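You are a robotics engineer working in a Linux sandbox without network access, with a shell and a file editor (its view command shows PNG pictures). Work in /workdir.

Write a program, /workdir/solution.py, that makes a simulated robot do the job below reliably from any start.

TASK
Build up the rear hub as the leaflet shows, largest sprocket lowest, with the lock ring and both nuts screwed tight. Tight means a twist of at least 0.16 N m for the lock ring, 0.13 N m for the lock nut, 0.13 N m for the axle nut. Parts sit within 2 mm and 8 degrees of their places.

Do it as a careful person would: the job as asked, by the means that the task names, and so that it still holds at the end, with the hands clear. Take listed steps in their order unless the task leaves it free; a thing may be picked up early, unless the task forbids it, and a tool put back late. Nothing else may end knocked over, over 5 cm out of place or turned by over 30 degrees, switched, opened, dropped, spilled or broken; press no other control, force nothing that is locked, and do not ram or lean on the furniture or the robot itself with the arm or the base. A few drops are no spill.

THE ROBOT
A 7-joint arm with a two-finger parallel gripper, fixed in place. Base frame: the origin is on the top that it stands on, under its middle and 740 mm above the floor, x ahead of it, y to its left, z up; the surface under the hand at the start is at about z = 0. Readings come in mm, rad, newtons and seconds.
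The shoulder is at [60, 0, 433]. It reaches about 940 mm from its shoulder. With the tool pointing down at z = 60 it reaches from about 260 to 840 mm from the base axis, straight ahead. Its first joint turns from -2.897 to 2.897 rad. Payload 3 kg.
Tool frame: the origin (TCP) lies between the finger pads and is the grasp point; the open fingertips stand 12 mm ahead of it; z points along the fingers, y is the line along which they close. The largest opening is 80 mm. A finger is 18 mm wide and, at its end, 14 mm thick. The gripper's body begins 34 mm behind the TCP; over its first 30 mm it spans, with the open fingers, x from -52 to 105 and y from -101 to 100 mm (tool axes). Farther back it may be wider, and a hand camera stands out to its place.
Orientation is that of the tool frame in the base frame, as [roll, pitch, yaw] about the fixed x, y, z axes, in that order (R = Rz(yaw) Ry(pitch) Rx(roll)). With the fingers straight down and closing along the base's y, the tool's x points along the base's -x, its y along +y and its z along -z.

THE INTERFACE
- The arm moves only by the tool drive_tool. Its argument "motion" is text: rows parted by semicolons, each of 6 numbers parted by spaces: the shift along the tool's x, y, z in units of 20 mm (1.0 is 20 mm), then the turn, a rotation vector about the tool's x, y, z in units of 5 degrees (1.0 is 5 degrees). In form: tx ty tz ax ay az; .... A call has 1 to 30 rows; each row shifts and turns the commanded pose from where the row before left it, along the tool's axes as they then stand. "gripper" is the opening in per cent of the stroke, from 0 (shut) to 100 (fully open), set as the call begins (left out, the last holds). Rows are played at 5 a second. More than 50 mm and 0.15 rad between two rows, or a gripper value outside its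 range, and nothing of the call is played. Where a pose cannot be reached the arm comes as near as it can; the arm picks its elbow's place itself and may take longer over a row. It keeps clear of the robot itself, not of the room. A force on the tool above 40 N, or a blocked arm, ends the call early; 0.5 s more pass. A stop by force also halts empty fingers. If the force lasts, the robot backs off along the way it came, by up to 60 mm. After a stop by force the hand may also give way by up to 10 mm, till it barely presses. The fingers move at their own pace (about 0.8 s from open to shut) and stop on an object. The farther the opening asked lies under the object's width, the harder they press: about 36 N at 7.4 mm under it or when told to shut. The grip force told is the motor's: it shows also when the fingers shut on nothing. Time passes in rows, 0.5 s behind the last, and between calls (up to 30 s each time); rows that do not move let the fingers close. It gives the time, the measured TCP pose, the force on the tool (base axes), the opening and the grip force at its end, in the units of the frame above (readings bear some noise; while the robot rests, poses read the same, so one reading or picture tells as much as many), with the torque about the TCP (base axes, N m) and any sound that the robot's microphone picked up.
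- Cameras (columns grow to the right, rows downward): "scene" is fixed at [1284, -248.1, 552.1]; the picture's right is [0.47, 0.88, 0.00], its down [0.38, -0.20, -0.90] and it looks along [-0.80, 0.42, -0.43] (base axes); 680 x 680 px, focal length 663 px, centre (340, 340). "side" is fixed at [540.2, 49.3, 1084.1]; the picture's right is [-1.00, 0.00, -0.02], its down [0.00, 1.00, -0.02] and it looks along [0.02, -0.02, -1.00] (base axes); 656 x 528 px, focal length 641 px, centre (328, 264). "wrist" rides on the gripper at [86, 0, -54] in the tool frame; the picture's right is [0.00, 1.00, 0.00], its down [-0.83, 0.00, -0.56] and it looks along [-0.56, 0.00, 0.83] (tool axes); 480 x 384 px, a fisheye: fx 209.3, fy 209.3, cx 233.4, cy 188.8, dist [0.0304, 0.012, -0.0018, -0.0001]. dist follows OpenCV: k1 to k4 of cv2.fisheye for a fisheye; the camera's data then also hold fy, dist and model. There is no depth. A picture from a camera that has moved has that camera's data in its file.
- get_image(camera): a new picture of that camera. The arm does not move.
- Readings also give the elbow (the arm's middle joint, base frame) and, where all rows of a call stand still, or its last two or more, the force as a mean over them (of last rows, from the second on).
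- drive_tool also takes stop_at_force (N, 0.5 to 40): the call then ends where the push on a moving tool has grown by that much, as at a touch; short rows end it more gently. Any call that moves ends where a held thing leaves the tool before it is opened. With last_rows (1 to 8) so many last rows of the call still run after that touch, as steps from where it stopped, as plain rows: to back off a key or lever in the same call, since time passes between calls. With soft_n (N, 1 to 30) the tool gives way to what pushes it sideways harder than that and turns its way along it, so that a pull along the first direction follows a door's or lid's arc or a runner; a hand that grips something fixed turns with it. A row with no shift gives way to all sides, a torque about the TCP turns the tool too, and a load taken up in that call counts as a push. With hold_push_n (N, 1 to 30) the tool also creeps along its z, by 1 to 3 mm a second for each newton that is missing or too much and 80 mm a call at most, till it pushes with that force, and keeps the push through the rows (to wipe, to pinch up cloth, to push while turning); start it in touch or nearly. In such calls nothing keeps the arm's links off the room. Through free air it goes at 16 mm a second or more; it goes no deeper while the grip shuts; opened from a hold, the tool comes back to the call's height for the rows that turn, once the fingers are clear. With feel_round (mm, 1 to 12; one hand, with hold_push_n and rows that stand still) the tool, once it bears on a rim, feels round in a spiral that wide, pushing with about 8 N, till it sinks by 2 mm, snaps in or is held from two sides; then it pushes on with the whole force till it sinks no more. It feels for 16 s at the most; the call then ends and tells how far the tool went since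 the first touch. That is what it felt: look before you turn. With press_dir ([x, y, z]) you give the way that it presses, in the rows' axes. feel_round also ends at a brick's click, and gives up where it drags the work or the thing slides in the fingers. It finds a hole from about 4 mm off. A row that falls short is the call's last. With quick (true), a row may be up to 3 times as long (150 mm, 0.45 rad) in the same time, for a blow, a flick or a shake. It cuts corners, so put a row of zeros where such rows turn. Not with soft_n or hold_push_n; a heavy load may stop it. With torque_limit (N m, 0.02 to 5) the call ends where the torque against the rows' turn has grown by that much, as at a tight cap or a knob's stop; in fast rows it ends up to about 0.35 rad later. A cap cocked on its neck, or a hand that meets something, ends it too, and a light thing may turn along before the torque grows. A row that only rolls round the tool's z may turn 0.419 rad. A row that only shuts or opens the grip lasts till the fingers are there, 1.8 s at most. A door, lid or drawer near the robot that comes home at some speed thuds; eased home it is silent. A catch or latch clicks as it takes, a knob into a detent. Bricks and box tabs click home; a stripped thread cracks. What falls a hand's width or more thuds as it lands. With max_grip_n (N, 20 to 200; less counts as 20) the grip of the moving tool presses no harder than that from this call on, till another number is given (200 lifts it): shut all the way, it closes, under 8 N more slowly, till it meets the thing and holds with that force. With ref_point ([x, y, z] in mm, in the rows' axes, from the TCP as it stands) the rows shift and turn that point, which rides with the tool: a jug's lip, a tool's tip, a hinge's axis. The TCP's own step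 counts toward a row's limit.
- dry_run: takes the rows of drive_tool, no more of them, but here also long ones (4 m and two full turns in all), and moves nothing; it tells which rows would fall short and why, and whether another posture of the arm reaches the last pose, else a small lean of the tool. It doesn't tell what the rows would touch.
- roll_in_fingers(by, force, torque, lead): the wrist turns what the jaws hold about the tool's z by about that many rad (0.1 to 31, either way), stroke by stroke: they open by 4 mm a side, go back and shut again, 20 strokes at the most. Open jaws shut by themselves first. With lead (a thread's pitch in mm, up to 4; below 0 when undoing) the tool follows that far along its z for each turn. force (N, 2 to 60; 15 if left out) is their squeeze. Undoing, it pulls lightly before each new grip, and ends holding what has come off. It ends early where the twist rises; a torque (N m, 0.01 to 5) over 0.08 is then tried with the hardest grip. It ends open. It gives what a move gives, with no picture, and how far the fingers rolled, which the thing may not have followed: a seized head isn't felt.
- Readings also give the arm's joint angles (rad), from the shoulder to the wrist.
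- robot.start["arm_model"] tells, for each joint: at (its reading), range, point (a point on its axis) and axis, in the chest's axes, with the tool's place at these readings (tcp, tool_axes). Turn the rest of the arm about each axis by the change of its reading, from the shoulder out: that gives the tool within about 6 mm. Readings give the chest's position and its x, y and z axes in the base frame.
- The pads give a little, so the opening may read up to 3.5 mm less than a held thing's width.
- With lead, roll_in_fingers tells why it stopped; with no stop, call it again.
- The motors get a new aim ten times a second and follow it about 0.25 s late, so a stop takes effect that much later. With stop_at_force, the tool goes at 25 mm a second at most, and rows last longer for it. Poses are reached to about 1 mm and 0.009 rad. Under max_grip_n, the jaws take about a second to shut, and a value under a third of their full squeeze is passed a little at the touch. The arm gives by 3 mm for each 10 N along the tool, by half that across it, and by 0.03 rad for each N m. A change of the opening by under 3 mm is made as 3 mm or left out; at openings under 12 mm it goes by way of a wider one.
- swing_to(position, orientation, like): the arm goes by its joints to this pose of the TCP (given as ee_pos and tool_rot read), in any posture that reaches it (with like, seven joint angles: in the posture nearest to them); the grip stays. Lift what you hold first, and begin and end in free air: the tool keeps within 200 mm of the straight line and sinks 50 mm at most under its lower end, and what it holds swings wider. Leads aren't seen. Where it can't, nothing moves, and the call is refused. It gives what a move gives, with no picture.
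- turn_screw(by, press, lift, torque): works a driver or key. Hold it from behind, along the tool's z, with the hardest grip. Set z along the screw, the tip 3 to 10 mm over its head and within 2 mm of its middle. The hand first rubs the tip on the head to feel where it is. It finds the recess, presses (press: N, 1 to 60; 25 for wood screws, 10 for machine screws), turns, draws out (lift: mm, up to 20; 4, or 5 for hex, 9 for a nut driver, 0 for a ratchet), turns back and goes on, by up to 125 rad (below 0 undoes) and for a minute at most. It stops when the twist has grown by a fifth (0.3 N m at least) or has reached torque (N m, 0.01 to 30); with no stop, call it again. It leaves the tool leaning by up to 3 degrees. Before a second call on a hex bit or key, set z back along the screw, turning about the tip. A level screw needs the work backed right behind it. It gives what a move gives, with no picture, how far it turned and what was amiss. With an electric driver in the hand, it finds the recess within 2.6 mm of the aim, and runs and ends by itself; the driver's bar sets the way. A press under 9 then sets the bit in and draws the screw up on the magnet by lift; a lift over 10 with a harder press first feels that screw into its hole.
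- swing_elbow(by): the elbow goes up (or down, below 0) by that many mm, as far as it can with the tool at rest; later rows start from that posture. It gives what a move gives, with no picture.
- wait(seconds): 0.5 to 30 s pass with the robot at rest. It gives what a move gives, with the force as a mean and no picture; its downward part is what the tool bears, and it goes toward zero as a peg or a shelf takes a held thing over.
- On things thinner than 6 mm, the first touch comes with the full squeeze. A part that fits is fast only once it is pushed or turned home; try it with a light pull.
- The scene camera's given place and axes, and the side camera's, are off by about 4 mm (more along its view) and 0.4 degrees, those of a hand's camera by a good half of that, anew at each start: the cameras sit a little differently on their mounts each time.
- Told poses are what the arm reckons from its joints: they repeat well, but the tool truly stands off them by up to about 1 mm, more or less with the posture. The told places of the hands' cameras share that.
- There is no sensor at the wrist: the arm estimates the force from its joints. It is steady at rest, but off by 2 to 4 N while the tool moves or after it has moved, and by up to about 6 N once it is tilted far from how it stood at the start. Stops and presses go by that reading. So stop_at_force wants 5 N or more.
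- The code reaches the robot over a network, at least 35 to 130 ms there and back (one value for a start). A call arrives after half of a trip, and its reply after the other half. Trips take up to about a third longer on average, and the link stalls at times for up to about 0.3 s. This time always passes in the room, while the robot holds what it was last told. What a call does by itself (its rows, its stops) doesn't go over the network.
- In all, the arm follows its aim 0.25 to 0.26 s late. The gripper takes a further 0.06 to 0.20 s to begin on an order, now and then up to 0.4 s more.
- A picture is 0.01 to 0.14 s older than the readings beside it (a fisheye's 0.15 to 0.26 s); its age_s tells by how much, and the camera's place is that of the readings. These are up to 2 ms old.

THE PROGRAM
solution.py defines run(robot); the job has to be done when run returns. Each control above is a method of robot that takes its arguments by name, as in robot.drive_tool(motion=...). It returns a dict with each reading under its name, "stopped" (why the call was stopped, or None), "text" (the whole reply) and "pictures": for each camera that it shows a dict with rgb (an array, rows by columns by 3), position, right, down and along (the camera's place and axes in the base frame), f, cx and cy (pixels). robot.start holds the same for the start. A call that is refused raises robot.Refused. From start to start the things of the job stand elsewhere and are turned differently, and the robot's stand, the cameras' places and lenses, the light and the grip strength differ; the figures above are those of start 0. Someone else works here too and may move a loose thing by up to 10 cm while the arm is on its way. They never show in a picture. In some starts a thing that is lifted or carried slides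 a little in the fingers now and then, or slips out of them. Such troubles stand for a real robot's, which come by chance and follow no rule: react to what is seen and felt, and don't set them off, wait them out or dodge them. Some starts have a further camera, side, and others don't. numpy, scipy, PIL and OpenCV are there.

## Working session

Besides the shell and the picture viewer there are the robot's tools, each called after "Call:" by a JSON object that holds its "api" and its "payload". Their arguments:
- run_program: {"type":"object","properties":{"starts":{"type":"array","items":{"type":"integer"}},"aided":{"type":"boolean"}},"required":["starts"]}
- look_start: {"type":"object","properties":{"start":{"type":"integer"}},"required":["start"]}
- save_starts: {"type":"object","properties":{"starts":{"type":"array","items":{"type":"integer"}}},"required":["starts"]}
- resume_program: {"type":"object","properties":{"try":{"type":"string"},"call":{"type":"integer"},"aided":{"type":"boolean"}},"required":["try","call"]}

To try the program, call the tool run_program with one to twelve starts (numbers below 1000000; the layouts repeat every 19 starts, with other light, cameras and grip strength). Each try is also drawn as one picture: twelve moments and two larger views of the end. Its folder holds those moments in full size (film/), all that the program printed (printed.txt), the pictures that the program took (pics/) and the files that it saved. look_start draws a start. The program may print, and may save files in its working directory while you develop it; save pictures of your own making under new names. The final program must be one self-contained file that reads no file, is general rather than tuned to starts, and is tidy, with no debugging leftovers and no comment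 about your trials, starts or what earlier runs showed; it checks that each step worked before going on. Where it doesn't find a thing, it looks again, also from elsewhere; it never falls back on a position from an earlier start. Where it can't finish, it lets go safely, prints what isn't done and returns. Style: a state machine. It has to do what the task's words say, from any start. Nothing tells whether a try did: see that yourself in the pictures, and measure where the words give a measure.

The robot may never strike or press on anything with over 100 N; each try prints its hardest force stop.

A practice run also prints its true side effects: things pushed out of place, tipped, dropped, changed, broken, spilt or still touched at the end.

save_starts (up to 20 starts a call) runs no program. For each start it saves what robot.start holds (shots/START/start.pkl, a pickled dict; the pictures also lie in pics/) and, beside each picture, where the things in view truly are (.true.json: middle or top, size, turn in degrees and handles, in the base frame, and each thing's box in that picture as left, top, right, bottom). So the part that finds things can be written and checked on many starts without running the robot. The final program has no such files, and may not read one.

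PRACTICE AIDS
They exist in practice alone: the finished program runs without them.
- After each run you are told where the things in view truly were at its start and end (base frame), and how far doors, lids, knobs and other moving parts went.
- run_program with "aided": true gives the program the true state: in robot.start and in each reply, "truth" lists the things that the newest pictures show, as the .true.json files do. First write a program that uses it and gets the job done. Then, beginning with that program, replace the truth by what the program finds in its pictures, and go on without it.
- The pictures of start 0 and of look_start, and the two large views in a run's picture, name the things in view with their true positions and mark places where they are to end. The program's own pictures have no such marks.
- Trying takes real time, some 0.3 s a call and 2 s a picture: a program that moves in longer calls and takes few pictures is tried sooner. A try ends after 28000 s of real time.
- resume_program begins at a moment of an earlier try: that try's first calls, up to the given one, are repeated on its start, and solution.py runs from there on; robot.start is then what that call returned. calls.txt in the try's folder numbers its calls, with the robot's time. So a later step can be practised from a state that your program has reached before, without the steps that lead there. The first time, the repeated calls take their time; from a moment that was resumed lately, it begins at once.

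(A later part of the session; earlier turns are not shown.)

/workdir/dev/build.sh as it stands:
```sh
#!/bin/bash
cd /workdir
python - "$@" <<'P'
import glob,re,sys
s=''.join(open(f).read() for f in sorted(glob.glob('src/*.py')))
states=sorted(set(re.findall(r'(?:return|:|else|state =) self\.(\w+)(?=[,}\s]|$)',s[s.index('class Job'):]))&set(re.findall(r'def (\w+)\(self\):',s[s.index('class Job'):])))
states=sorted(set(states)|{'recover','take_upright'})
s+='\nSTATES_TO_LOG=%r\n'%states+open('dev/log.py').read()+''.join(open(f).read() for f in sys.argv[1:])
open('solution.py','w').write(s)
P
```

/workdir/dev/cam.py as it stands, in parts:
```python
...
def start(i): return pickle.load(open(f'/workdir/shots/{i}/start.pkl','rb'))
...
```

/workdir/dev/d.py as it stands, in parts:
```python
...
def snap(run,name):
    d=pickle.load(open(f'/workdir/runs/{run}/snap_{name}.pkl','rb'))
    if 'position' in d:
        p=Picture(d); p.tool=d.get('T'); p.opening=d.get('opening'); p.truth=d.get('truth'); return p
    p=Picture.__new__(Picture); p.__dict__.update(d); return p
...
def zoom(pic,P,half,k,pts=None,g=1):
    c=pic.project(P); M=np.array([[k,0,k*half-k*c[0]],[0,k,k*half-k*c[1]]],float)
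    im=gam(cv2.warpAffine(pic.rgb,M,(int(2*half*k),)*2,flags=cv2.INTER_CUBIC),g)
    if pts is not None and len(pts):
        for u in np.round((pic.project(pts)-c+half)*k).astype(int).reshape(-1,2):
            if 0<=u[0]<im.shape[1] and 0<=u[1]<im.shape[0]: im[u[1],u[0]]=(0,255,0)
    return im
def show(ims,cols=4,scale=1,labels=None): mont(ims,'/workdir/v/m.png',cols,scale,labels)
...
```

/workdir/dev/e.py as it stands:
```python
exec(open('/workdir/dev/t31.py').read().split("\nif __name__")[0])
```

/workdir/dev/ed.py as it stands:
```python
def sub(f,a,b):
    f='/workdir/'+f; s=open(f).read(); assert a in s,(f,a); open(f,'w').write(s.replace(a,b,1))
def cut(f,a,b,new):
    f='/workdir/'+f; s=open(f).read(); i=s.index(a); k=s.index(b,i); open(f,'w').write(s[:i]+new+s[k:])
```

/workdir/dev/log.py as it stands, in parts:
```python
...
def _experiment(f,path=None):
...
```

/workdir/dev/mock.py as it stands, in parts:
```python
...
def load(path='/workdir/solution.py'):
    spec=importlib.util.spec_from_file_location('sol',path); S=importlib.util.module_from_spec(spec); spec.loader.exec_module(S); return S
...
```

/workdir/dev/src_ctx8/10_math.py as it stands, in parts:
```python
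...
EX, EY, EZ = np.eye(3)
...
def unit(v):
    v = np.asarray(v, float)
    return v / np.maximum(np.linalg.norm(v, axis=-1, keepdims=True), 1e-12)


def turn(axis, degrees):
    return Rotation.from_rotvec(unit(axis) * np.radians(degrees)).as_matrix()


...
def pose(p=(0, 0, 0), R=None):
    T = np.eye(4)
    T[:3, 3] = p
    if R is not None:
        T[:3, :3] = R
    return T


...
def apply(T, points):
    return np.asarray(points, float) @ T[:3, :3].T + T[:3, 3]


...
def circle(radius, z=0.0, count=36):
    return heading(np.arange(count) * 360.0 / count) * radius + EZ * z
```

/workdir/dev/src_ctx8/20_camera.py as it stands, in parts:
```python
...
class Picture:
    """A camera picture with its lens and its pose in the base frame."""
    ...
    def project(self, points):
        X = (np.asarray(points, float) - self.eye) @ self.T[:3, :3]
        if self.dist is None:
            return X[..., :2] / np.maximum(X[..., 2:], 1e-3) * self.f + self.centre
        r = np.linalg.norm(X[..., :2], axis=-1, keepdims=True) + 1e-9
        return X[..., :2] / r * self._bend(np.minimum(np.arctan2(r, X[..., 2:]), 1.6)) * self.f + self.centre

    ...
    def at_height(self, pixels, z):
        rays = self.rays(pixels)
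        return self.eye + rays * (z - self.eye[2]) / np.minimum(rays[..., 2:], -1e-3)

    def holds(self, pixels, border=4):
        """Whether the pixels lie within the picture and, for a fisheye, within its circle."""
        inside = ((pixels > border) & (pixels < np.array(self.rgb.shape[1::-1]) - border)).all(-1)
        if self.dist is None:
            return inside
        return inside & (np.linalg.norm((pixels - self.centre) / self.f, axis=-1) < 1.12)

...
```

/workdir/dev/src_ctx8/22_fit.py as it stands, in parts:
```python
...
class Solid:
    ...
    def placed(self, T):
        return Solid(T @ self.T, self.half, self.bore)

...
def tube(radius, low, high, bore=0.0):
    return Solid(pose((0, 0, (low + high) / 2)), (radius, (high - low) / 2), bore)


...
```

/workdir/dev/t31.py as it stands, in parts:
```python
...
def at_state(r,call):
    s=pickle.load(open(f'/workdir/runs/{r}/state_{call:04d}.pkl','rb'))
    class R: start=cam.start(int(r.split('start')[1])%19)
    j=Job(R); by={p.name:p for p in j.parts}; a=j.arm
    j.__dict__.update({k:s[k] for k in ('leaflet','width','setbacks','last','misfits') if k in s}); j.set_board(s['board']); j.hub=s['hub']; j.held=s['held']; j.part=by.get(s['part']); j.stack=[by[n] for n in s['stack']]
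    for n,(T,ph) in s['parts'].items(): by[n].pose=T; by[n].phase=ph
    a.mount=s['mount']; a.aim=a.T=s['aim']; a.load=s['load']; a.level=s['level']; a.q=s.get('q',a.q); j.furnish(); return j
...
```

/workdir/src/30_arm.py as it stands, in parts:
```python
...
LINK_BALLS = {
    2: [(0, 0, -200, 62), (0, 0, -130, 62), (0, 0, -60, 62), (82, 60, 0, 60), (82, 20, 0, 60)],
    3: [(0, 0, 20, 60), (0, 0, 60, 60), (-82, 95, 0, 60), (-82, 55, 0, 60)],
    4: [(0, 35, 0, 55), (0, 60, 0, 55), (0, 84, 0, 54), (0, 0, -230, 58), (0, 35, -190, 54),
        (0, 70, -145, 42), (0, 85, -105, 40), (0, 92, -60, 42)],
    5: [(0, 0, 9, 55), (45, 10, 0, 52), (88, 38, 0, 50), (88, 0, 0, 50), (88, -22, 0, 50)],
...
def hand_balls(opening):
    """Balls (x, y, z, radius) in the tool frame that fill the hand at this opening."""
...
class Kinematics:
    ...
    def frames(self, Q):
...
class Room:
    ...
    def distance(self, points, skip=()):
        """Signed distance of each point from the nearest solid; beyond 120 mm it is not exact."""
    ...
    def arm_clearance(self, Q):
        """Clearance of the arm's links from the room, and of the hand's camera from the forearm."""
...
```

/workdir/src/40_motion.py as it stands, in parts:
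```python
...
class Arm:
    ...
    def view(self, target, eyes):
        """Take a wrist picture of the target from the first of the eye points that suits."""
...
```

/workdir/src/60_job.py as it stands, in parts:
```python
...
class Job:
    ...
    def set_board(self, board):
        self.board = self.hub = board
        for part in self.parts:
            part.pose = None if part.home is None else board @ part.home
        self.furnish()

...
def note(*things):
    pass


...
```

```bash
cd /workdir; awk '/== take_upright lock ring/{f=1} f' runs/030_start122/log.txt | cut -c1-250 | head -36; grep -n "FOUND" runs/030_start122/log.txt | head
```

```text
1582.9 c811 == take_upright lock ring real 3940 cpu 390 
1582.9 c811 == take_slanted lock ring real 3940 cpu 390 
1615.7 c814   pic 139 wrist  db [-0.16  0.3   0.38] 
1617.6 c816   pic 140 wrist  db [ 0.31 -0.03  0.21] 
1617.6 c816 fit lock ring 0.67 x[-0.18 -0.08  0.61  0.29  0.21  0.  ] err[0.07 0.07 0.09 0.32 0.3  0.01] score 0.67 sup 314 of 1 []  #188
1621.0 c818 settle [-0.03 -0.01  0.01] 0.17 
1622.4 c819 gripped 39.40 44.00 [-0.26 -0.05  9.42] 
1623.8 c820 == stand_up lock ring real 4011 cpu 427 
1629.4 c823     swing_to the held thing left the tool; the commanded pose is now the measured one ['heard: thud']  
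1631.1 c823 TROUBLE the arm was stopped: the held thing left the tool; the commanded pose is now the measured one 
1631.1 c823 == recover lock ring real 4020 cpu 428 
1631.1 c824     drive_tool  ['heard: thud']  
1632.1 c825     drive_tool  ['heard: thud, thud']  
1636.7 c828   pic 141 wrist  db [ 0.08 -0.3   0.28] 
1636.7 c828 overview 0.39 [-0.67 -1.18 -0.  ] 
1636.7 c828 == locate lock ring real 4027 cpu 429 
1636.7 c828 == search lock ring real 4027 cpu 429 
1641.7 c830   pic 142 wrist  db [ 0.07 -0.23  0.37] 
1643.0 c832   pic 143 wrist  db [-0.1   0.06  0.19] 
1643.0 c832 lock ring flat 0.01 x[-0.72  0.9  -0.01 -0.   -0.    0.  ] err[0.44 0.41 0.66 0.01 0.01 0.01] score 0.07 sup 14 [ 95.69 -16.16  16.99]  #189
1643.0 c832    other 0.05 x[-0.21  0.03 -0.13  0.31 -0.29  0.  ] err[0.76 0.49 0.26 1.05 1.08 0.01] score 0.11 sup 30 [ 94.55 -16.04  28.8 ] tilt 83.58  #190
1643.0 c832 dust seal flat 0.01 x[-1.02  0.6   0.   -0.    0.    0.  ] err[0.46 0.49 0.66 0.01 0.01 0.01] score 0.08 sup 11 [ 93.93 -19.41  10.9 ]  #191
1643.0 c832    other 0.03 x[ 0.11 -0.11 -0.09  0.7   0.43 -0.  ] err[0.83 0.67 0.27 2.02 1.62 0.01] score 0.11 sup 18 [ 92.07 -17.85  23.92] tilt 89.32  #192
1643.0 c832 axle sleeve flat 0.01 x[-2.47 -2.05  0.13 -0.    0.   -0.  ] err[0.48 0.65 0.67 0.01 0.01 0.01] score 0.09 sup 8 [ 93.07 -16.52  14.13]  #193
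1643.0 c832    other 0.02 x[ 0.26  0.05  0.06 -0.98 -0.37 -0.  ] err[0.87 0.64 0.42 3.01 3.24 0.01] score 0.12 sup 11 [ 93.33 -19.32  14.51] tilt 86.09  #194
1643.0 c832 axle nut flat 0.01 x[-1.8  -3.37  0.13 -0.    0.    4.77] err[0.47 0.59 0.67 0.01 0.01 4.5 ] score 0.10 sup 9 [ 91.66 -16.07  12.63]  #195
1643.0 c832    other 0.04 x[ 0.05 -0.14  0.05 -1.41  0.83  0.35] err[0.83 0.59 0.26 2.26 2.3  5.91] score 0.15 sup 19 [ 93.26 -17.84  17.88] tilt 92.71  #196
1643.0 c832 == search lock ring real 4053 cpu 450 
1668.4 c838   pic 144 wrist  db [0.13 0.06 0.03] 
1670.5 c840   pic 145 wrist  db [-0.12  0.05 -0.07] 
1670.5 c840 lock ring flat 0.05 x[ 1.33  2.49  0.92  0.   -0.    0.  ] err[0.2  0.18 0.2  0.01 0.01 0.01] score 0.09 sup 39 [ -49.17 -182.7    17.92]  #197
1670.5 c840    other 0.19 x[ 0.02 -0.14  1.58 -6.57  2.29  0.  ] err[0.19 0.2  0.07 0.32 0.44 0.01] score 0.25 sup 106 [ -53.08 -179.18   27.05] tilt 65.18  #198
1670.5 c840 dust seal flat 0.04 x[-1.17 -0.14 -0.23  0.    0.   -0.  ] err[0.24 0.22 0.23 0.01 0.01 0.01] score 0.09 sup 27 [ -52.38 -178.24   10.67]  #199
1670.5 c840    other 0.17 x[ 0.14 -0.08 -0.01 -0.4   0.1   0.  ] err[0.24 0.24 0.1  1.02 0.72 0.01] score 0.21 sup 56 [ -53.1  -179.17   19.46] tilt 115.16  #200
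1670.5 c840 axle sleeve flat 0.03 x[-0.93  0.01 -0.77  0.   -0.   -0.  ] err[0.25 0.26 0.25 0.01 0.01 0.01] score 0.11 sup 20 [ -49.34 -179.34   13.23]  #201
1670.5 c840    other 0.10 x[-0.02  0.09 -0.02 -0.14  0.22  0.  ] err[0.33 0.32 0.13 1.19 1.26 0.01] score 0.22 sup 41 [ -49.5  -179.38   17.11] tilt 50.35  #202
810:1494.2 c793 FOUND axle nut 0.75 
823:1519.6 c797 FOUND lock ring 0.68 
835:1545.8 c801 FOUND dust seal 0.60 
847:1582.9 c811 FOUND axle sleeve 0.50 
910:1736.2 c855 FOUND axle nut 0.59 
```

```bash
cd /workdir; cat > dev/t67.py <<'E'
exec(open("/workdir/dev/e.py").read())
for r,c,c2 in (('030_start116',56,57),('030_start116',109,112),('030_start129',77,80),('029_start107',174,176)):
    j=at_state(r,c); k=at_state(r,c2); a=j.arm
    F=a.kin.frames(k.arm.q)[0]
    print(r,'q0',a.q,'\n   q1',k.arm.q,'tool',k.arm.aim[:3,3],k.arm.aim[:3,2],'clear',j.room.arm_clearance(k.arm.q[None]),'shoulder',a.kin.shoulder)
    print('   elbow',F[3,:3,3],'wrist',F[5,:3,3], 'low',a.kin.low,'high',a.kin.high)
E
python dev/t67.py; grep -c "" runs/030_start116/calls.txt; sed -n '55,58p;109,113p' runs/030_start116/calls.txt; grep -h "blocked" runs/0[12]*/log.txt | grep -v TROUBLE | cut -c1-120 | head -20;  grep -l "blocked" runs/0[12]*/log.txt
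```

```text
030_start116 q0 [ 2.06  0.78 -1.6   2.68  0.93  1.29 -0.38] 
   q1 [ 2.45  0.8  -1.76  2.86  0.56  1.03  0.15] tool [314.2  73.2 247.6] [-0.21 -0.43 -0.88] clear [68.71] shoulder [ 60.   -0.1 433. ]
   elbow [-53.78 200.13 664.56] wrist [272.12 165.41 448.13] low [-2.86 -1.73 -2.86  0.1  -2.86 -0.58 -3.65] high [2.86 1.73 2.86 3.04 2.86 3.12 2.08]
030_start116 q0 [ 1.95  1.16 -1.01  2.43 -0.69  0.82  1.01] 
   q1 [ 2.38  0.89 -1.65  2.56 -0.93  0.95  0.69] tool [482.5 149.7 429.7] [ 0.62 -0.78  0.02] clear [68.08] shoulder [ 60.   -0.1 433. ]
   elbow [-57.97 225.34 637.75] wrist [299.22 270.12 480.68] low [-2.86 -1.73 -2.86  0.1  -2.86 -0.58 -3.65] high [2.86 1.73 2.86 3.04 2.86 3.12 2.08]
030_start129 q0 [ 1.92  1.01 -0.97  2.54 -1.17  0.8   1.39] 
   q1 [ 2.38  0.85 -1.59  2.66 -1.26  0.85  1.05] tool [480.2 150.9 389.3] [ 0.78 -0.62  0.08] clear [74.44] shoulder [ 60.    0.1 432.9]
   elbow [-55.03 222.44 642.64] wrist [284.39 245.55 446.37] low [-2.86 -1.73 -2.86  0.1  -2.86 -0.58 -3.65] high [2.86 1.73 2.86 3.04 2.86 3.12 2.08]
029_start107 q0 [ 0.53  1.01 -0.15  1.5  -0.73  1.98 -2.08] 
   q1 [ 0.53  1.   -0.15  1.51 -0.73  1.99 -2.09] tool [561.68  39.66 201.18] [-0.44 -0.9   0.  ] clear [86.99] shoulder [ 60.   -0.2 433.1]
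   elbow [333.75 146.15 534.63] wrist [614.02 243.4  277.23] low [-2.86 -1.73 -2.86  0.1  -2.86 -0.58 -3.65] high [2.86 1.73 2.86 3.04 2.86 3.12 2.08]
723
55 77.6 s drive_tool
56 79.2 s drive_tool
57 83.1 s swing_to
58 84.1 s drive_tool
109 200.8 s get_image
110 205.6 s drive_tool
111 206.7 s drive_tool
112 210.2 s swing_to
113 211.2 s drive_tool
 760.4 c294     drive_tool stopped in row 3: the arm was blocked (upper arm on something outside); the commanded pose is
 446.6 c244     swing_to the arm was blocked; the commanded pose is now the measured one []  
 728.6 c431     swing_to the arm was blocked (upper arm on something outside); the commanded pose is now the measured on
runs/018_start53/log.txt
runs/023_start90/log.txt
```

View /workdir/start0/pics/000_scene.png

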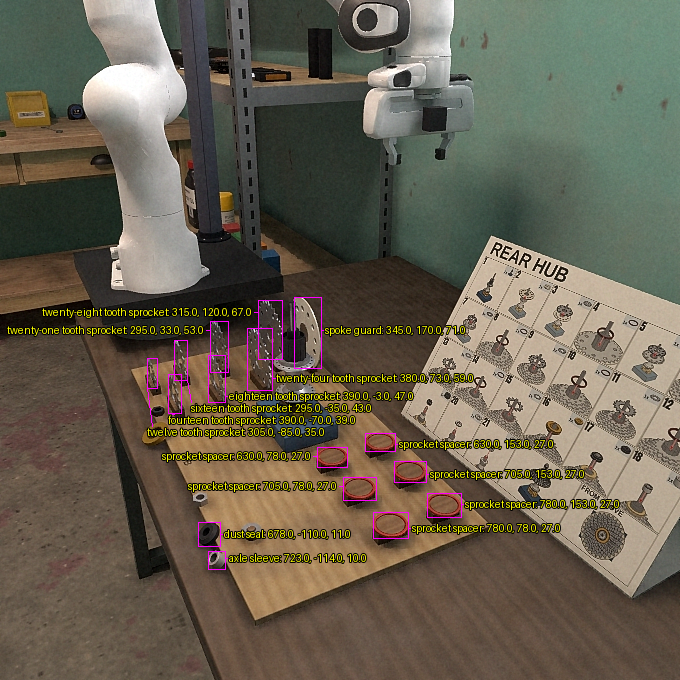

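```bash
cd /workdir; cat > dev/t68.py <<'E'
exec(open("/workdir/dev/e.py").read())
ims=[]
for s in range(19):
    st=cam.start(s); p=Picture(st['pictures']['scene'])
    if s==0: print(p.at_height(np.array([[215,237.],[198,237],[232,237]]),100))
    print(s,p.eye,list(st['pictures']),st['chest position'])
for s in (0,2,4,7,10,12,17,15):
    st=cam.start(s); p=Picture(st['pictures']['scene'])
    ims.append(cv2.resize(gam(p.rgb,.7),(400,400),interpolation=cv2.INTER_AREA))
show(ims,4)
E
python dev/t68.py; grep -n "blocked" runs/018_start53/log.txt runs/023_start90/log.txt | cut -c1-100
```

```text
[[-175.65  191.25  100.  ]
 [-194.1   156.2   100.  ]
 [-157.19  226.31  100.  ]]
0 [1284.  -248.1  552.1] ['scene', 'wrist', 'side'] [-0.1, 0.1, 432.9]
1 [-249.9 -786.5  635.9] ['scene', 'wrist', 'side'] [-0.1, -0.0, 432.9]
2 [1354.4 -280.   461.4] ['scene', 'wrist', 'side'] [0.0, -0.1, 433.0]
3 [1732.2 -306.5  537.4] ['scene', 'wrist', 'side'] [-0.0, 0.1, 433.1]
4 [1103.5 -512.5  538.5] ['scene', 'wrist', 'side'] [0.1, 0.0, 433.0]
5 [1115.1 -441.8  490.8] ['scene', 'wrist', 'side'] [-0.1, 0.0, 433.1]
6 [1080.6  444.8  482. ] ['scene', 'wrist', 'side'] [0.1, 0.1, 433.0]
7 [1046.6 -474.4  513. ] ['scene', 'wrist', 'side'] [-0.1, -0.1, 433.1]
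8 [1132.8 -535.7  560.1] ['scene', 'wrist', 'side'] [-0.2, 0.0, 432.9]
9 [1152.2 -573.7  521.5] ['scene', 'wrist', 'side'] [-0.1, 0.1, 433.0]
10 [ 569.9 1123.9  398.7] ['scene', 'wrist', 'side'] [0.2, -0.1, 433.1]
11 [ 524.9 1051.2  443. ] ['scene', 'wrist', 'side'] [0.0, 0.0, 432.9]
12 [1032.2  641.3  557.4] ['scene', 'wrist', 'side'] [0.0, -0.2, 433.1]
13 [325.7 341.  483.4] ['scene', 'wrist', 'side'] [0.0, -0.0, 433.0]
14 [1285.  -423.8  504.6] ['scene', 'wrist', 'side'] [-0.1, 0.0, 433.2]
15 [1150.9 -549.5  564.2] ['scene', 'wrist', 'side'] [-0.0, 0.1, 432.9]
16 [1124.5 -475.7  514. ] ['scene', 'wrist', 'side'] [0.0, 0.1, 433.0]
17 [ 345.2 1339.   515.7] ['scene', 'wrist', 'side'] [0.2, -0.1, 433.1]
18 [-339.5 -768.7  423.1] ['scene', 'wrist', 'side'] [-0.2, -0.0, 433.1]
runs/018_start53/log.txt:367: 760.4 c294     drive_tool stopped in row 3: the arm was blocked (upper
runs/023_start90/log.txt:248: 446.6 c244     swing_to the arm was blocked; the commanded pose is now
runs/023_start90/log.txt:249: 449.2 c244 TROUBLE the arm was stopped: the arm was blocked; the comma
runs/023_start90/log.txt:396: 728.6 c431     swing_to the arm was blocked (upper arm on something ou
```

View /workdir/v/m.png

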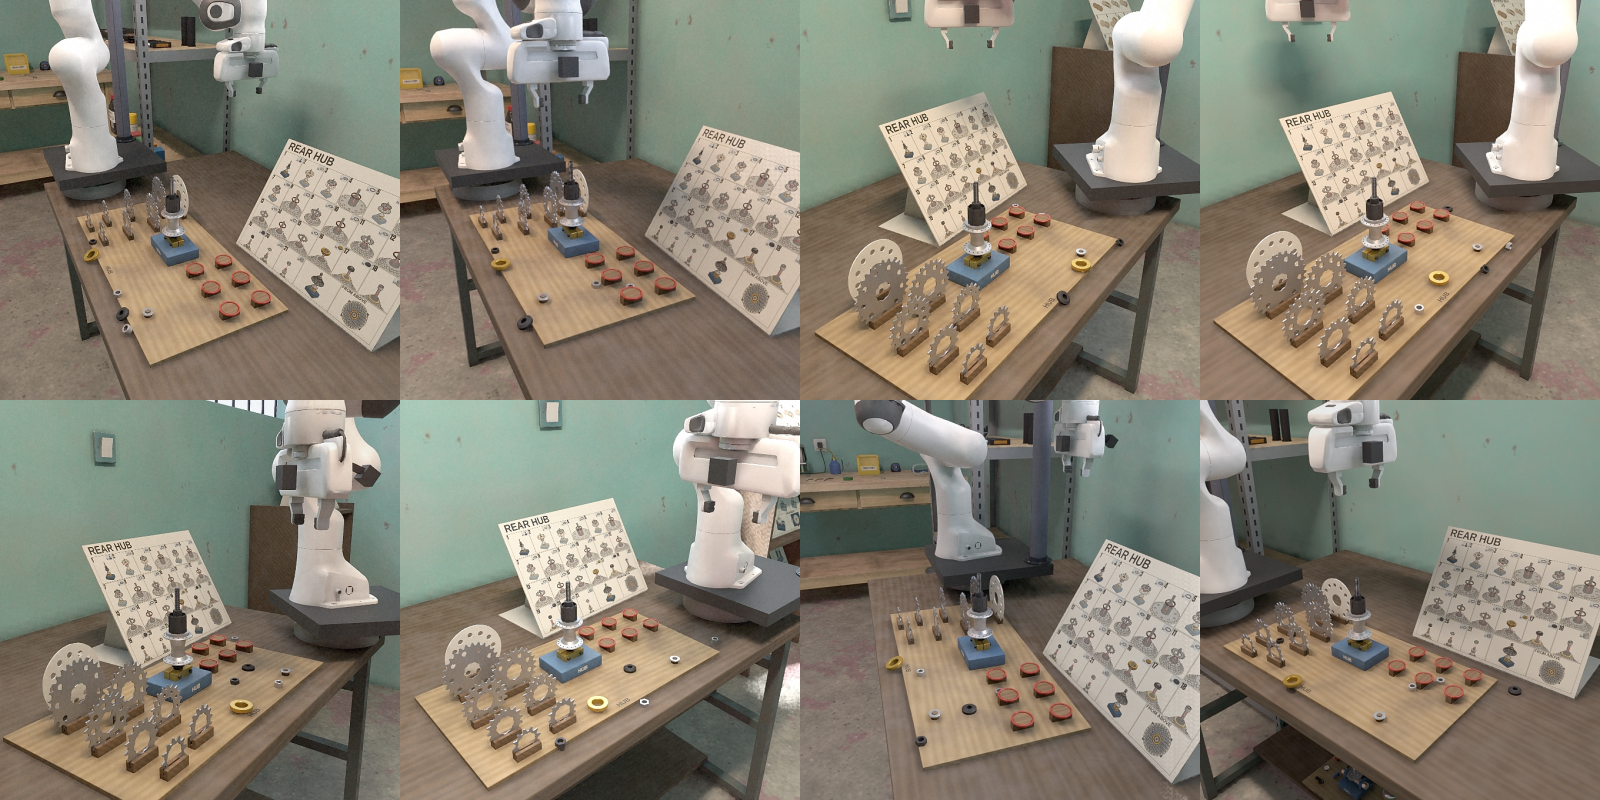

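```bash
cd /workdir; cat > dev/t68.py <<'E'
exec(open("/workdir/dev/e.py").read())
ims=[]
pts=np.vstack([circle(25,z,40)+(-165,185,0) for z in range(100,1300,100)])
for s,c in ((0,'scene'),(17,'scene'),(1,'scene'),(18,'scene'),(13,'scene'),(4,'scene'),(17,'side'),(0,'side')):
    st=cam.start(s); p=Picture(st['pictures'][c]); im=gam(p.rgb,.7).copy()
    for u in p.project(pts):
        if 0<=u[0]<im.shape[1] and 0<=u[1]<im.shape[0]: im[int(u[1]),int(u[0])]=(0,255,0)
    o=np.zeros((680,680,3),np.uint8); o[:im.shape[0],:im.shape[1]]=im[:680,:680]
    ims.append(cv2.resize(o,(480,480),interpolation=cv2.INTER_AREA))
show(ims,4)
E
python dev/t68.py
```

```text
(no output)
```

View /workdir/v/m.png

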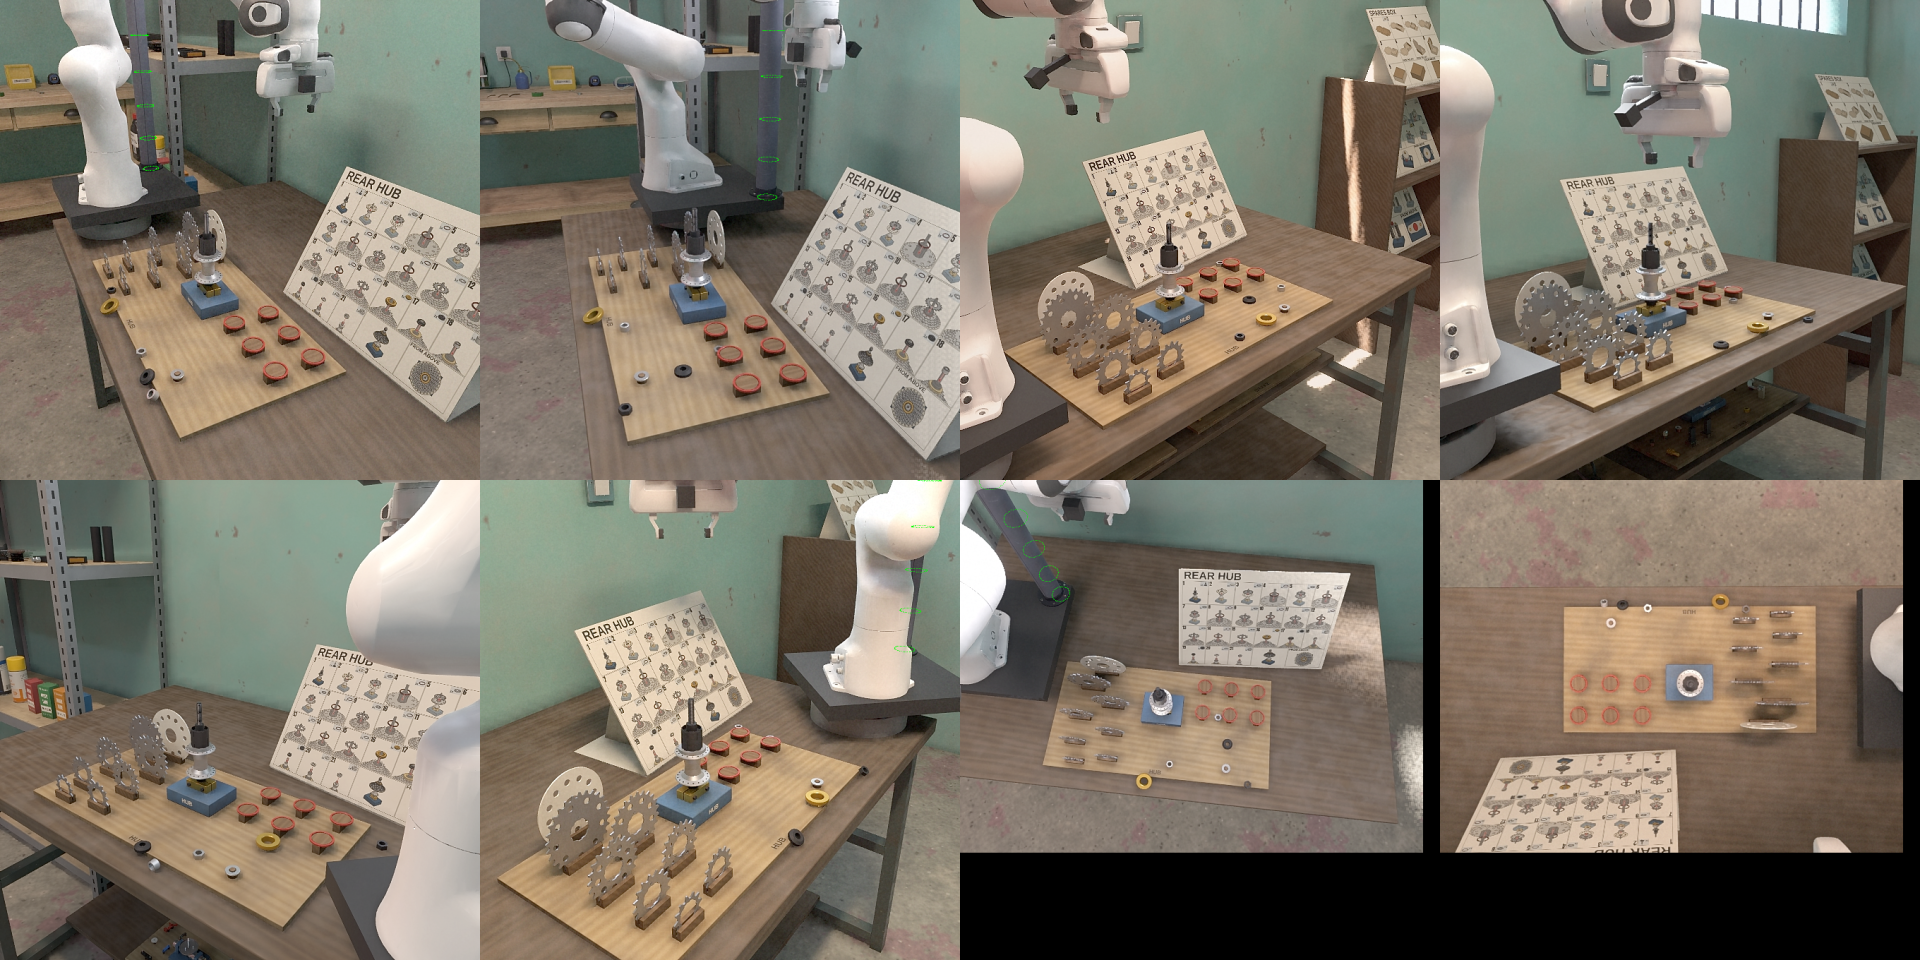

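```bash
cd /workdir; cat > dev/t67.py <<'E'
exec(open("/workdir/dev/e.py").read())
for r,c2 in (('030_start116',57),('030_start116',112),('030_start129',80),('018_start53',294),('023_start90',244),('023_start90',431)):
    try: k=at_state(r,c2)
    except Exception as e: print(r,e); continue
    k.room.things={'mast':[tube(28,100,1500).placed(pose((-165,183,0)))]}
    print(r,k.arm.q,k.room.arm_clearance(k.arm.q[None]))
# how near the mast did the logged postures of run 030 come
for r in sorted(glob.glob('/workdir/runs/030*')):
    Q=np.array([pickle.load(open(f,'rb'))['q'] for f in glob.glob(r+'/state_*.pkl')])
    print(r[-3:],np.sort(k.room.arm_clearance(Q))[:4],Q[:,0].min(),Q[:,0].max(),np.abs(Q[:,2]).max())
E
python dev/t67.py
```

```text
030_start116 [ 2.45  0.8  -1.76  2.86  0.56  1.03  0.15] [12.87]
030_start116 [ 2.38  0.89 -1.65  2.56 -0.93  0.95  0.69] [3.46]
030_start129 [ 2.38  0.85 -1.59  2.66 -1.26  0.85  1.05] [9.23]
018_start53 [ 0.08 -0.14  0.05  2.28  0.01  1.01  0.12] [69.06]
023_start90 [ 2.28  1.04 -1.49  2.56 -0.81  0.83  0.74] [-7.62]
023_start90 [Errno 2] No such file or directory: '/workdir/runs/023_start90/state_0431.pkl'
112 [-38.75 -17.   -17.   -13.3 ] 0.241 2.161 1.119
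113 [67.06 67.07 67.08 67.08] -2.059 1.628 1.669
114 [67.05 67.05 67.13 67.13] -1.731 1.705 1.587
115 [67.12 67.15 67.15 67.3 ] -1.648 1.569 1.583
116 [ 3.32 12.83 51.76 52.81] -1.204 2.447 1.761
117 [67.03 67.03 67.16 67.18] -1.553 0.922 1.693
118 [67.1  67.1  67.12 67.12] -1.415 1.559 1.398
122 [67.03 67.03 67.03 67.04] -2.053 0.606 1.066
124 [10.92 33.81 63.37 65.6 ] -0.387 2.229 1.204
126 [67.03 67.03 67.03 67.03] -1.435 1.456 1.337
127 [67.03 67.03 67.05 67.15] -2.142 0.532 1.314
129 [ 9.19 36.94 62.45 62.45] -1.293 2.384 1.59
```

```bash
cd /workdir; cat > dev/t67.py <<'E'
exec(open("/workdir/dev/e.py").read())
k=at_state('030_start112',206)
m=tube(28,100,1500).placed(pose((-165,183,0)))
for f in sorted(glob.glob('/workdir/runs/030_start112/state_*.pkl')):
    s=pickle.load(open(f,'rb')); F=k.arm.kin.frames(s['q'])[0]
    best=min((float(m.distance(apply(F[l],np.array(b,float)[:3])[None])[0]-b[3]),l,b) for l,bs in LINK_BALLS.items() for b in bs)
    hand=(m.distance(apply(F[7],hand_balls(20)[:,:3]))-hand_balls(20)[:,3]).min()
    if best[0]<15 or hand<20: print(f[-8:],s['part'],s['q'],best,apply(F[best[1]],np.array(best[2],float)[:3]),hand)
E
python dev/t67.py; ls runs/030_start112/film | head -30
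```

```text
0044.pkl spoke guard [ 1.98  0.68  0.04  2.2  -1.49  1.62 -1.84] (-16.777914431316233, 2, (82, 60, 0, 60)) [-100.81  213.86  629.26] 206.36655059602214
0045.pkl 28 tooth sprocket [ 1.98  0.68  0.04  2.2  -1.49  1.62 -1.84] (-16.777914431316233, 2, (82, 60, 0, 60)) [-100.81  213.86  629.26] 206.36655059602214
0077.pkl 28 tooth sprocket [ 1.94  0.68  0.08  2.2  -1.51  1.63 -1.84] (-9.157757980049468, 2, (82, 60, 0, 60)) [-93.96 217.2  631.08] 208.353060335468
0078.pkl spacer 1 [ 1.94  0.68  0.08  2.2  -1.51  1.63 -1.84] (-9.157757980049468, 2, (82, 60, 0, 60)) [-93.96 217.2  631.08] 208.353060335468
0136.pkl 24 tooth sprocket [ 1.97  0.65  0.03  2.23 -1.53  1.6   1.31] (-13.064063132446037, 2, (82, 60, 0, 60)) [-95.49 211.   636.52] 208.84490814407246
0137.pkl spacer 2 [ 1.97  0.65  0.03  2.23 -1.53  1.6   1.31] (-13.064063132446037, 2, (82, 60, 0, 60)) [-95.49 211.   636.52] 208.84490814407246
0206.pkl 21 tooth sprocket [ 2.16  0.69 -0.27  2.48 -2.1   1.43  1.66] (-38.54368691811832, 2, (82, 60, 0, 60)) [-122.14  207.67  616.85] 196.49181620163176
0273.pkl 21 tooth sprocket [ 1.97  0.64  0.03  2.24 -1.55  1.59  1.31] (-12.482890146399683, 2, (82, 60, 0, 60)) [-94.56 210.22 638.03] 209.23741607589858
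0274.pkl spacer 3 [ 1.97  0.64  0.03  2.24 -1.55  1.59  1.31] (-12.482890146399683, 2, (82, 60, 0, 60)) [-94.56 210.22 638.03] 209.23741607589858
00_0s.png
01_46s.png
02_96s.png
03_176s.png
04_274s.png
05_444s.png
06_652s.png
07_804s.png
08_1002s.png
09_1353s.png
10_1754s.png
11_2023s.png
```

```bash
cd /workdir; python - <<'E'
import cv2,numpy as np
ims=[cv2.imread('runs/030_start112/film/'+n) for n in ('00_0s.png','01_46s.png','02_96s.png','04_274s.png')]
print([i.shape for i in ims])
cv2.imwrite('v/m.png',np.hstack([cv2.resize(i,(480,480*i.shape[0]//i.shape[1])) for i in ims]))
E
```

```text
[(400, 640, 3), (400, 640, 3), (400, 640, 3), (400, 640, 3)]
```

View /workdir/v/m.png

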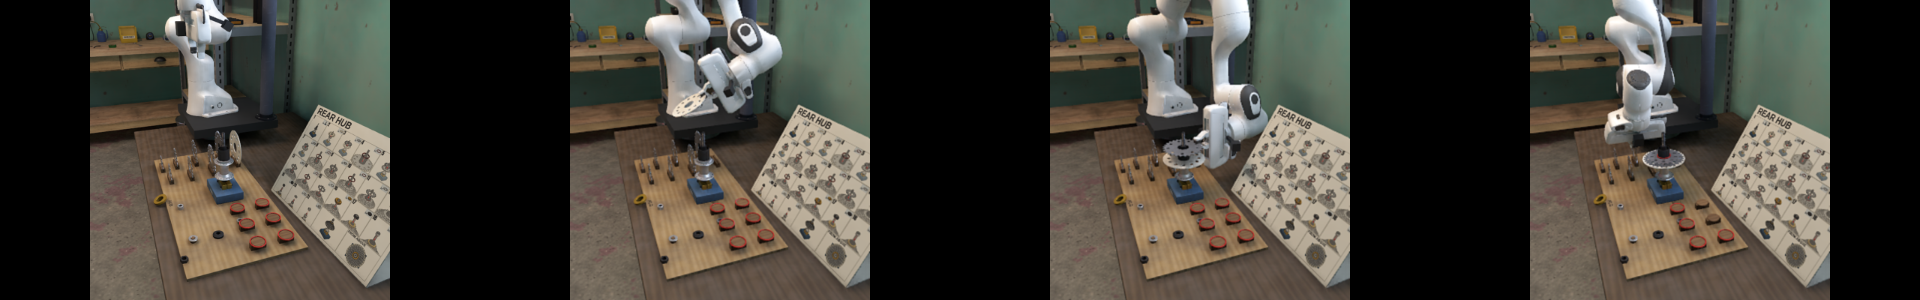

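```bash
cd /workdir; cat > dev/t68.py <<'E'
exec(open("/workdir/dev/e.py").read())
ims=[]
k=at_state('030_start112',206)
m=tube(28,100,1500).placed(pose((-165,183,0)))
for r,c2 in (('030_start116',57),('030_start116',112),('030_start129',80),('023_start90',244),('030_start112',206)):
    q=at_state(r,c2).arm.q; F=k.arm.kin.frames(q)[0]
    print(r,[(l,b[:3],round(float(m.distance(apply(F[l],np.array(b,float)[:3])[None])[0]-b[3]))) for l in (2,3) for b in LINK_BALLS[l]])
cands=[]
for s in range(0,19):
    st=cam.start(s)
    for c in ('scene','side'):
        p=Picture(st['pictures'][c]); F=k.arm.kin.frames(np.array(st['joint angles']))[0]
        u=p.project(F[3][:3,3])
        if p.holds(u[None])[0] and (F[3][:3,3]-p.eye)@p.T[:3,2]>0: cands.append((s,c,p,F))
print([c[:2] for c in cands])
for s,c,p,F in cands[:8]:
    im=gam(p.rgb,.7).copy()
    for l,col in ((2,(255,0,0)),(3,(0,200,0)),(4,(0,0,255))):
        for b in LINK_BALLS[l]:
            P=apply(F[l],np.array(b[:3],float)); u=p.project(P); r=np.linalg.norm(p.project(P+b[3]*p.T[:3,0])-u)
            cv2.circle(im,(int(u[0]),int(u[1])),int(r),col,1)
    o=np.zeros((680,680,3),np.uint8); o[:im.shape[0],:im.shape[1]]=im[:680,:680]
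    ims.append(cv2.resize(o,(480,480),interpolation=cv2.INTER_AREA))
show(ims,4)
E
python dev/t68.py
```

```text
030_start116 [(2, (0, 0, -200), 117), (2, (0, 0, -130), 67), (2, (0, 0, -60), 17), (2, (82, 60, 0), 13), (2, (82, 20, 0), 19), (3, (0, 0, 20), 32), (3, (0, 0, 60), 49), (3, (-82, 95, 0), 145), (3, (-82, 55, 0), 120)]
030_start116 [(2, (0, 0, -200), 111), (2, (0, 0, -130), 57), (2, (0, 0, -60), 4), (2, (82, 60, 0), 21), (2, (82, 20, 0), 24), (3, (0, 0, 20), 32), (3, (0, 0, 60), 44), (3, (-82, 95, 0), 151), (3, (-82, 55, 0), 122)]
030_start129 [(2, (0, 0, -200), 113), (2, (0, 0, -130), 61), (2, (0, 0, -60), 10), (2, (82, 60, 0), 18), (2, (82, 20, 0), 23), (3, (0, 0, 20), 35), (3, (0, 0, 60), 51), (3, (-82, 95, 0), 150), (3, (-82, 55, 0), 124)]
023_start90 [(2, (0, 0, -200), 103), (2, (0, 0, -130), 45), (2, (0, 0, -60), -7), (2, (82, 60, 0), 41), (2, (82, 20, 0), 43), (3, (0, 0, 20), 48), (3, (0, 0, 60), 56), (3, (-82, 95, 0), 168), (3, (-82, 55, 0), 144)]
030_start112 [(2, (0, 0, -200), 131), (2, (0, 0, -130), 91), (2, (0, 0, -60), 53), (2, (82, 60, 0), -39), (2, (82, 20, 0), 1), (3, (0, 0, 20), 40), (3, (0, 0, 60), 79), (3, (-82, 95, 0), 65), (3, (-82, 55, 0), 59)]
[]Traceback (most recent call last):
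  File "/workdir/dev/t68.py", line 24, in <module>
    show(ims,4)
    ~~~~^^^^^^^
  File "<string>", line 31, in show
  File "/workdir/dev/mont.py", line 3, in mont
    h=max(i.shape[0] for i in imgs); w=max(i.shape[1] for i in imgs)
ValueError: max() iterable argument is empty
```

View /workdir/v/m.png

```text
The path /workdir/v/m.png does not exist. Please provide a valid path.
```

```bash
cd /workdir; cat > dev/t68.py <<'E'
exec(open("/workdir/dev/e.py").read())
ims=[]
k=at_state('030_start112',206)
cands=[]
for r in sorted(glob.glob('/workdir/runs/0[0-3]*_start*')):
    if not os.path.exists(r+'/log.txt'): continue
    for n,c in re.findall(r'pic (\d+) (scene|side)',open(r+'/log.txt').read()):
        try: p=snap(os.path.basename(r),n); F=k.arm.kin.frames(p.q)[0]
        except Exception: continue
        u=p.project(F[3][:3,3])
        if 40<u[0]<620 and 30<u[1]<500 and (F[3][:3,3]-p.eye)@p.T[:3,2]>0: cands.append((os.path.basename(r),c,p,F,abs(F[3][:3,2]@unit(F[3][:3,3]-p.eye))))
cands.sort(key=lambda c:c[4])
print(len(cands),[(c[0],c[1],round(c[4],2)) for c in cands[:6]])
for s,c,p,F,_ in cands[:6]:
    im=gam(p.rgb,.7).copy()
    for l,col in ((2,(255,0,0)),(3,(0,200,0)),(4,(0,0,255))):
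        for b in LINK_BALLS[l]:
            P=apply(F[l],np.array(b[:3],float)); u=p.project(P); r=np.linalg.norm(p.project(P+b[3]*p.T[:3,0])-u)
            cv2.circle(im,(int(u[0]),int(u[1])),int(r),col,1)
    o=np.zeros((680,680,3),np.uint8); o[:im.shape[0],:im.shape[1]]=im[:680,:680]
    ims.append(cv2.resize(o,(520,520),interpolation=cv2.INTER_AREA))
show(ims,3)
E
python dev/t68.py
```

```text
5 [('020_start64', 'scene', np.float64(0.14)), ('023_start94', 'scene', np.float64(0.25)), ('020_start74', 'scene', np.float64(0.29)), ('022_start77', 'scene', np.float64(0.33)), ('023_start90', 'scene', np.float64(0.35))]
```

View /workdir/v/m.png

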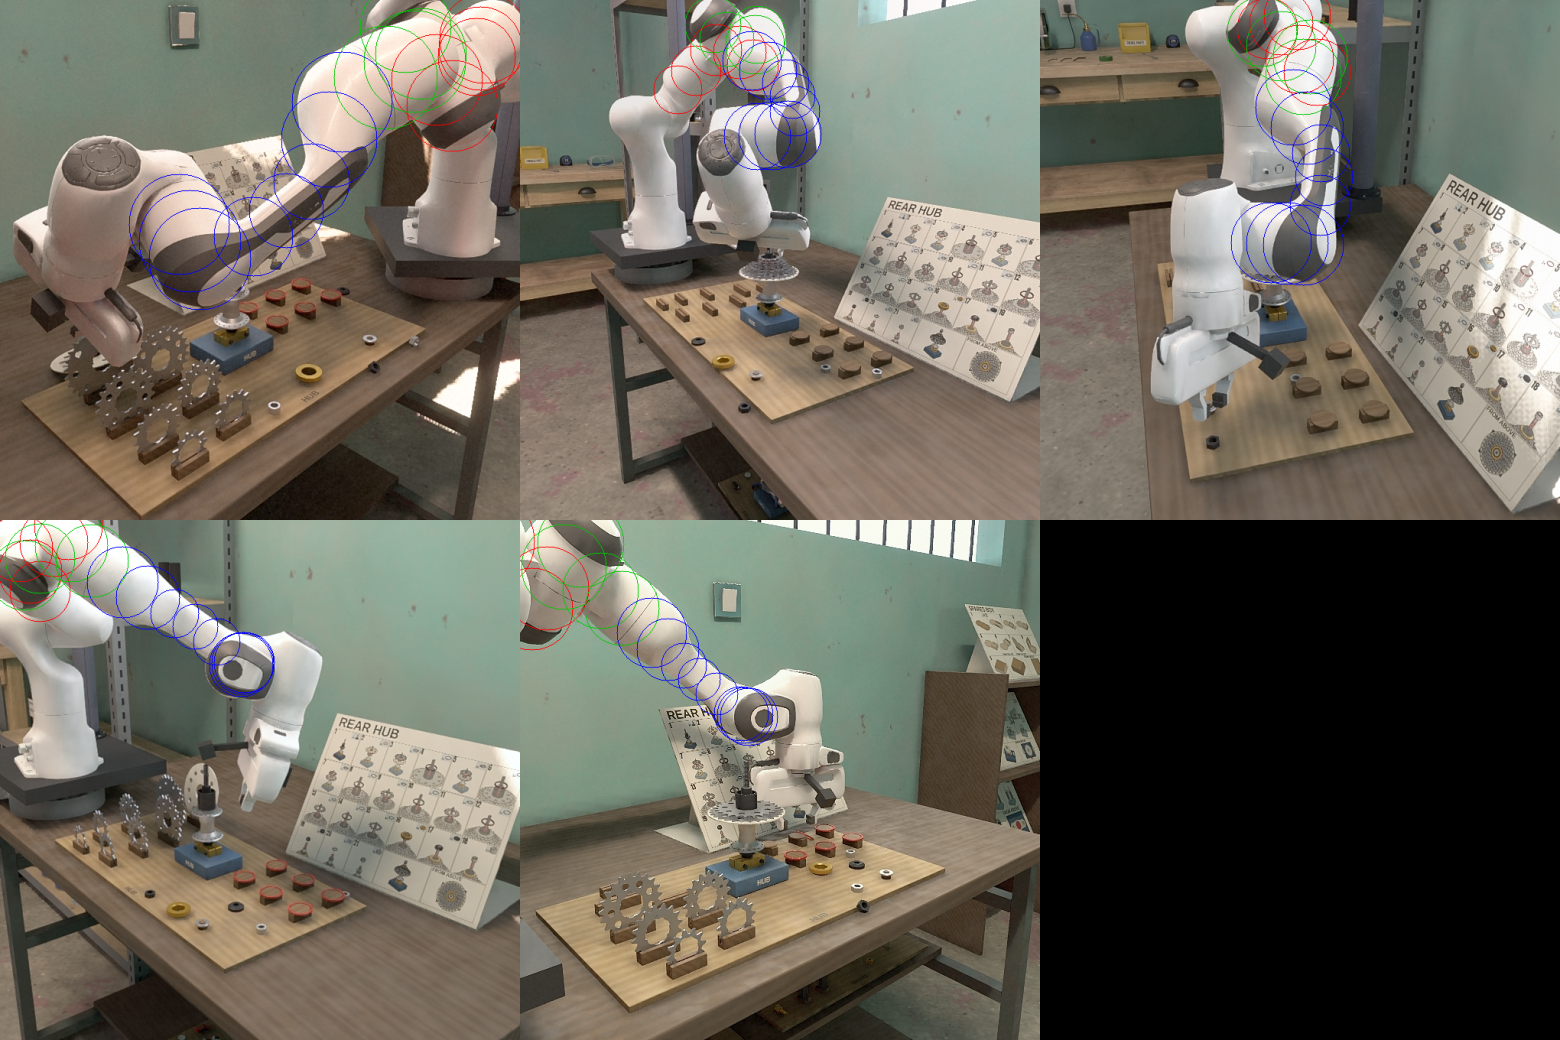

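```bash
cd /workdir; cat > dev/t68.py <<'E'
exec(open("/workdir/dev/e.py").read())
ims=[]
pts=np.vstack([circle(28,z,60)+(-165,183,0) for z in range(102,1300,100)])
for r in ('030_start112','030_start116','030_start129'):
    for n,c in re.findall(r'pic (\d+) (scene|side)',open('/workdir/runs/'+r+'/log.txt').read())[:2]:
        if int(n)>4: continue
        p=snap(r,n); ims.append(zoom(p,np.array([-165,183,330.]),170,1.3,pts,.55))
show(ims,3)
E
python dev/t68.py
```

```text
(no output)
```

View /workdir/v/m.png

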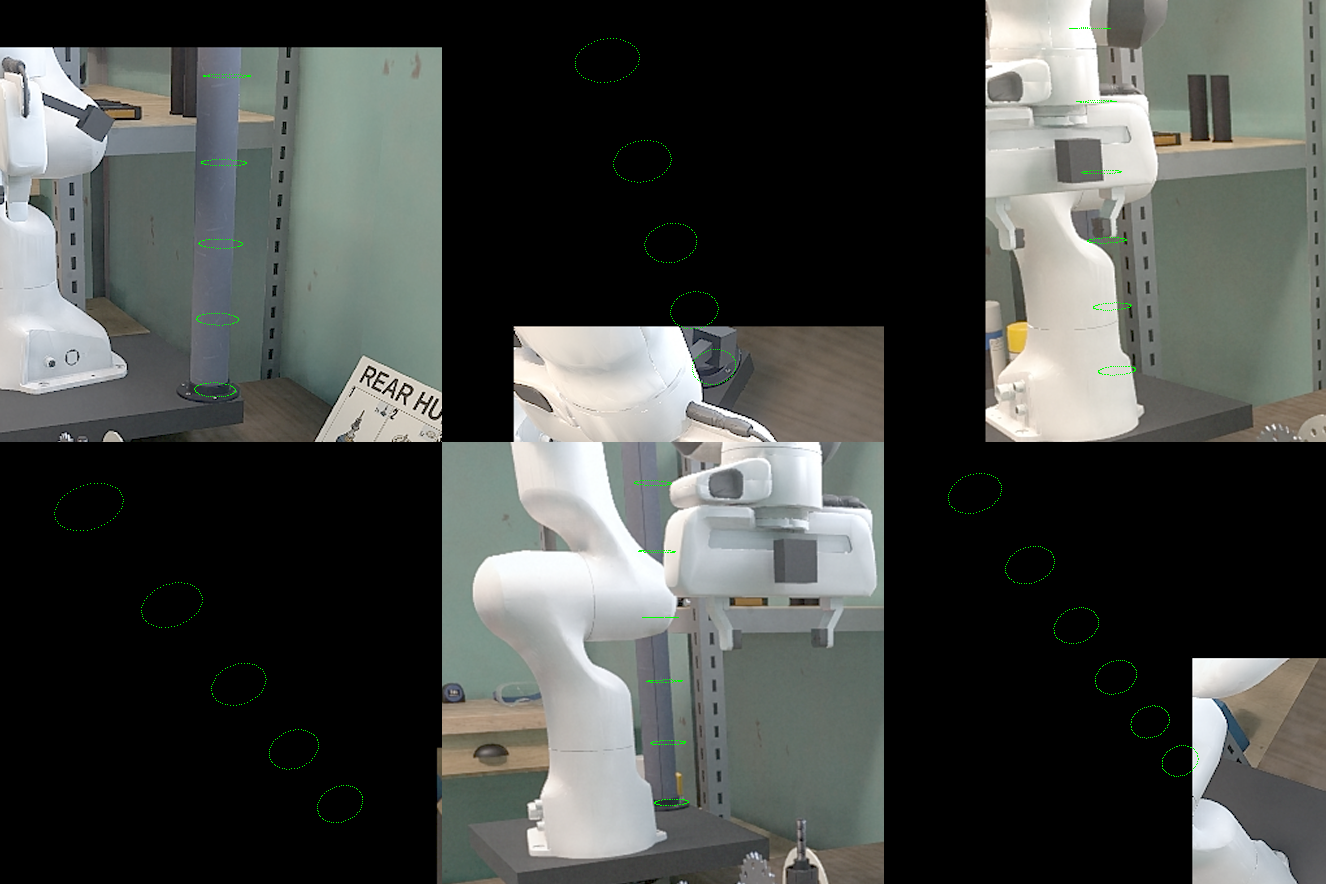

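```bash
cd /workdir; cat > dev/x9.py <<'E'
def _f(j):
    a=j.arm; j.set_board(pose((520,75,0)) if abs(a.kin.shoulder[0]-60)<5 and abs(a.kin.shoulder[1])<5 else pose((125,520,0),turn(EZ,90)))
    a.room.things['mast']=[tube(60,100,1500).placed(pose((-160,170,0)))]
    note('shoulder',a.kin.shoulder)
    for tgt,eyes in (((-160,170,650),[(330,300,520),(380,250,520)]),((-160,170,800),[(200,480,600),(250,450,600)])):
        try: a.view(np.array(tgt,float),np.array(eyes,float))
        except Trouble as e: note(e)
run=_experiment(_f)
E
dev/build.sh dev/x9.py; python -c "
import pickle
for s in (2,17,4,10,12): 
    st=pickle.load(open('/workdir/shots/%d/start.pkl'%s,'rb')); print(s,st['arm_model']['point'][0],st['chest position'])"
```

```text
2 [60.0, 0.0, 0.0] [0.0, -0.1, 433.0]
17 [60.0, 0.0, 0.0] [0.2, -0.1, 433.1]
4 [60.0, 0.0, 0.0] [0.1, 0.0, 433.0]
10 [60.0, 0.0, 0.0] [0.2, -0.1, 433.1]
12 [60.0, 0.0, 0.0] [0.0, -0.2, 433.1]
```

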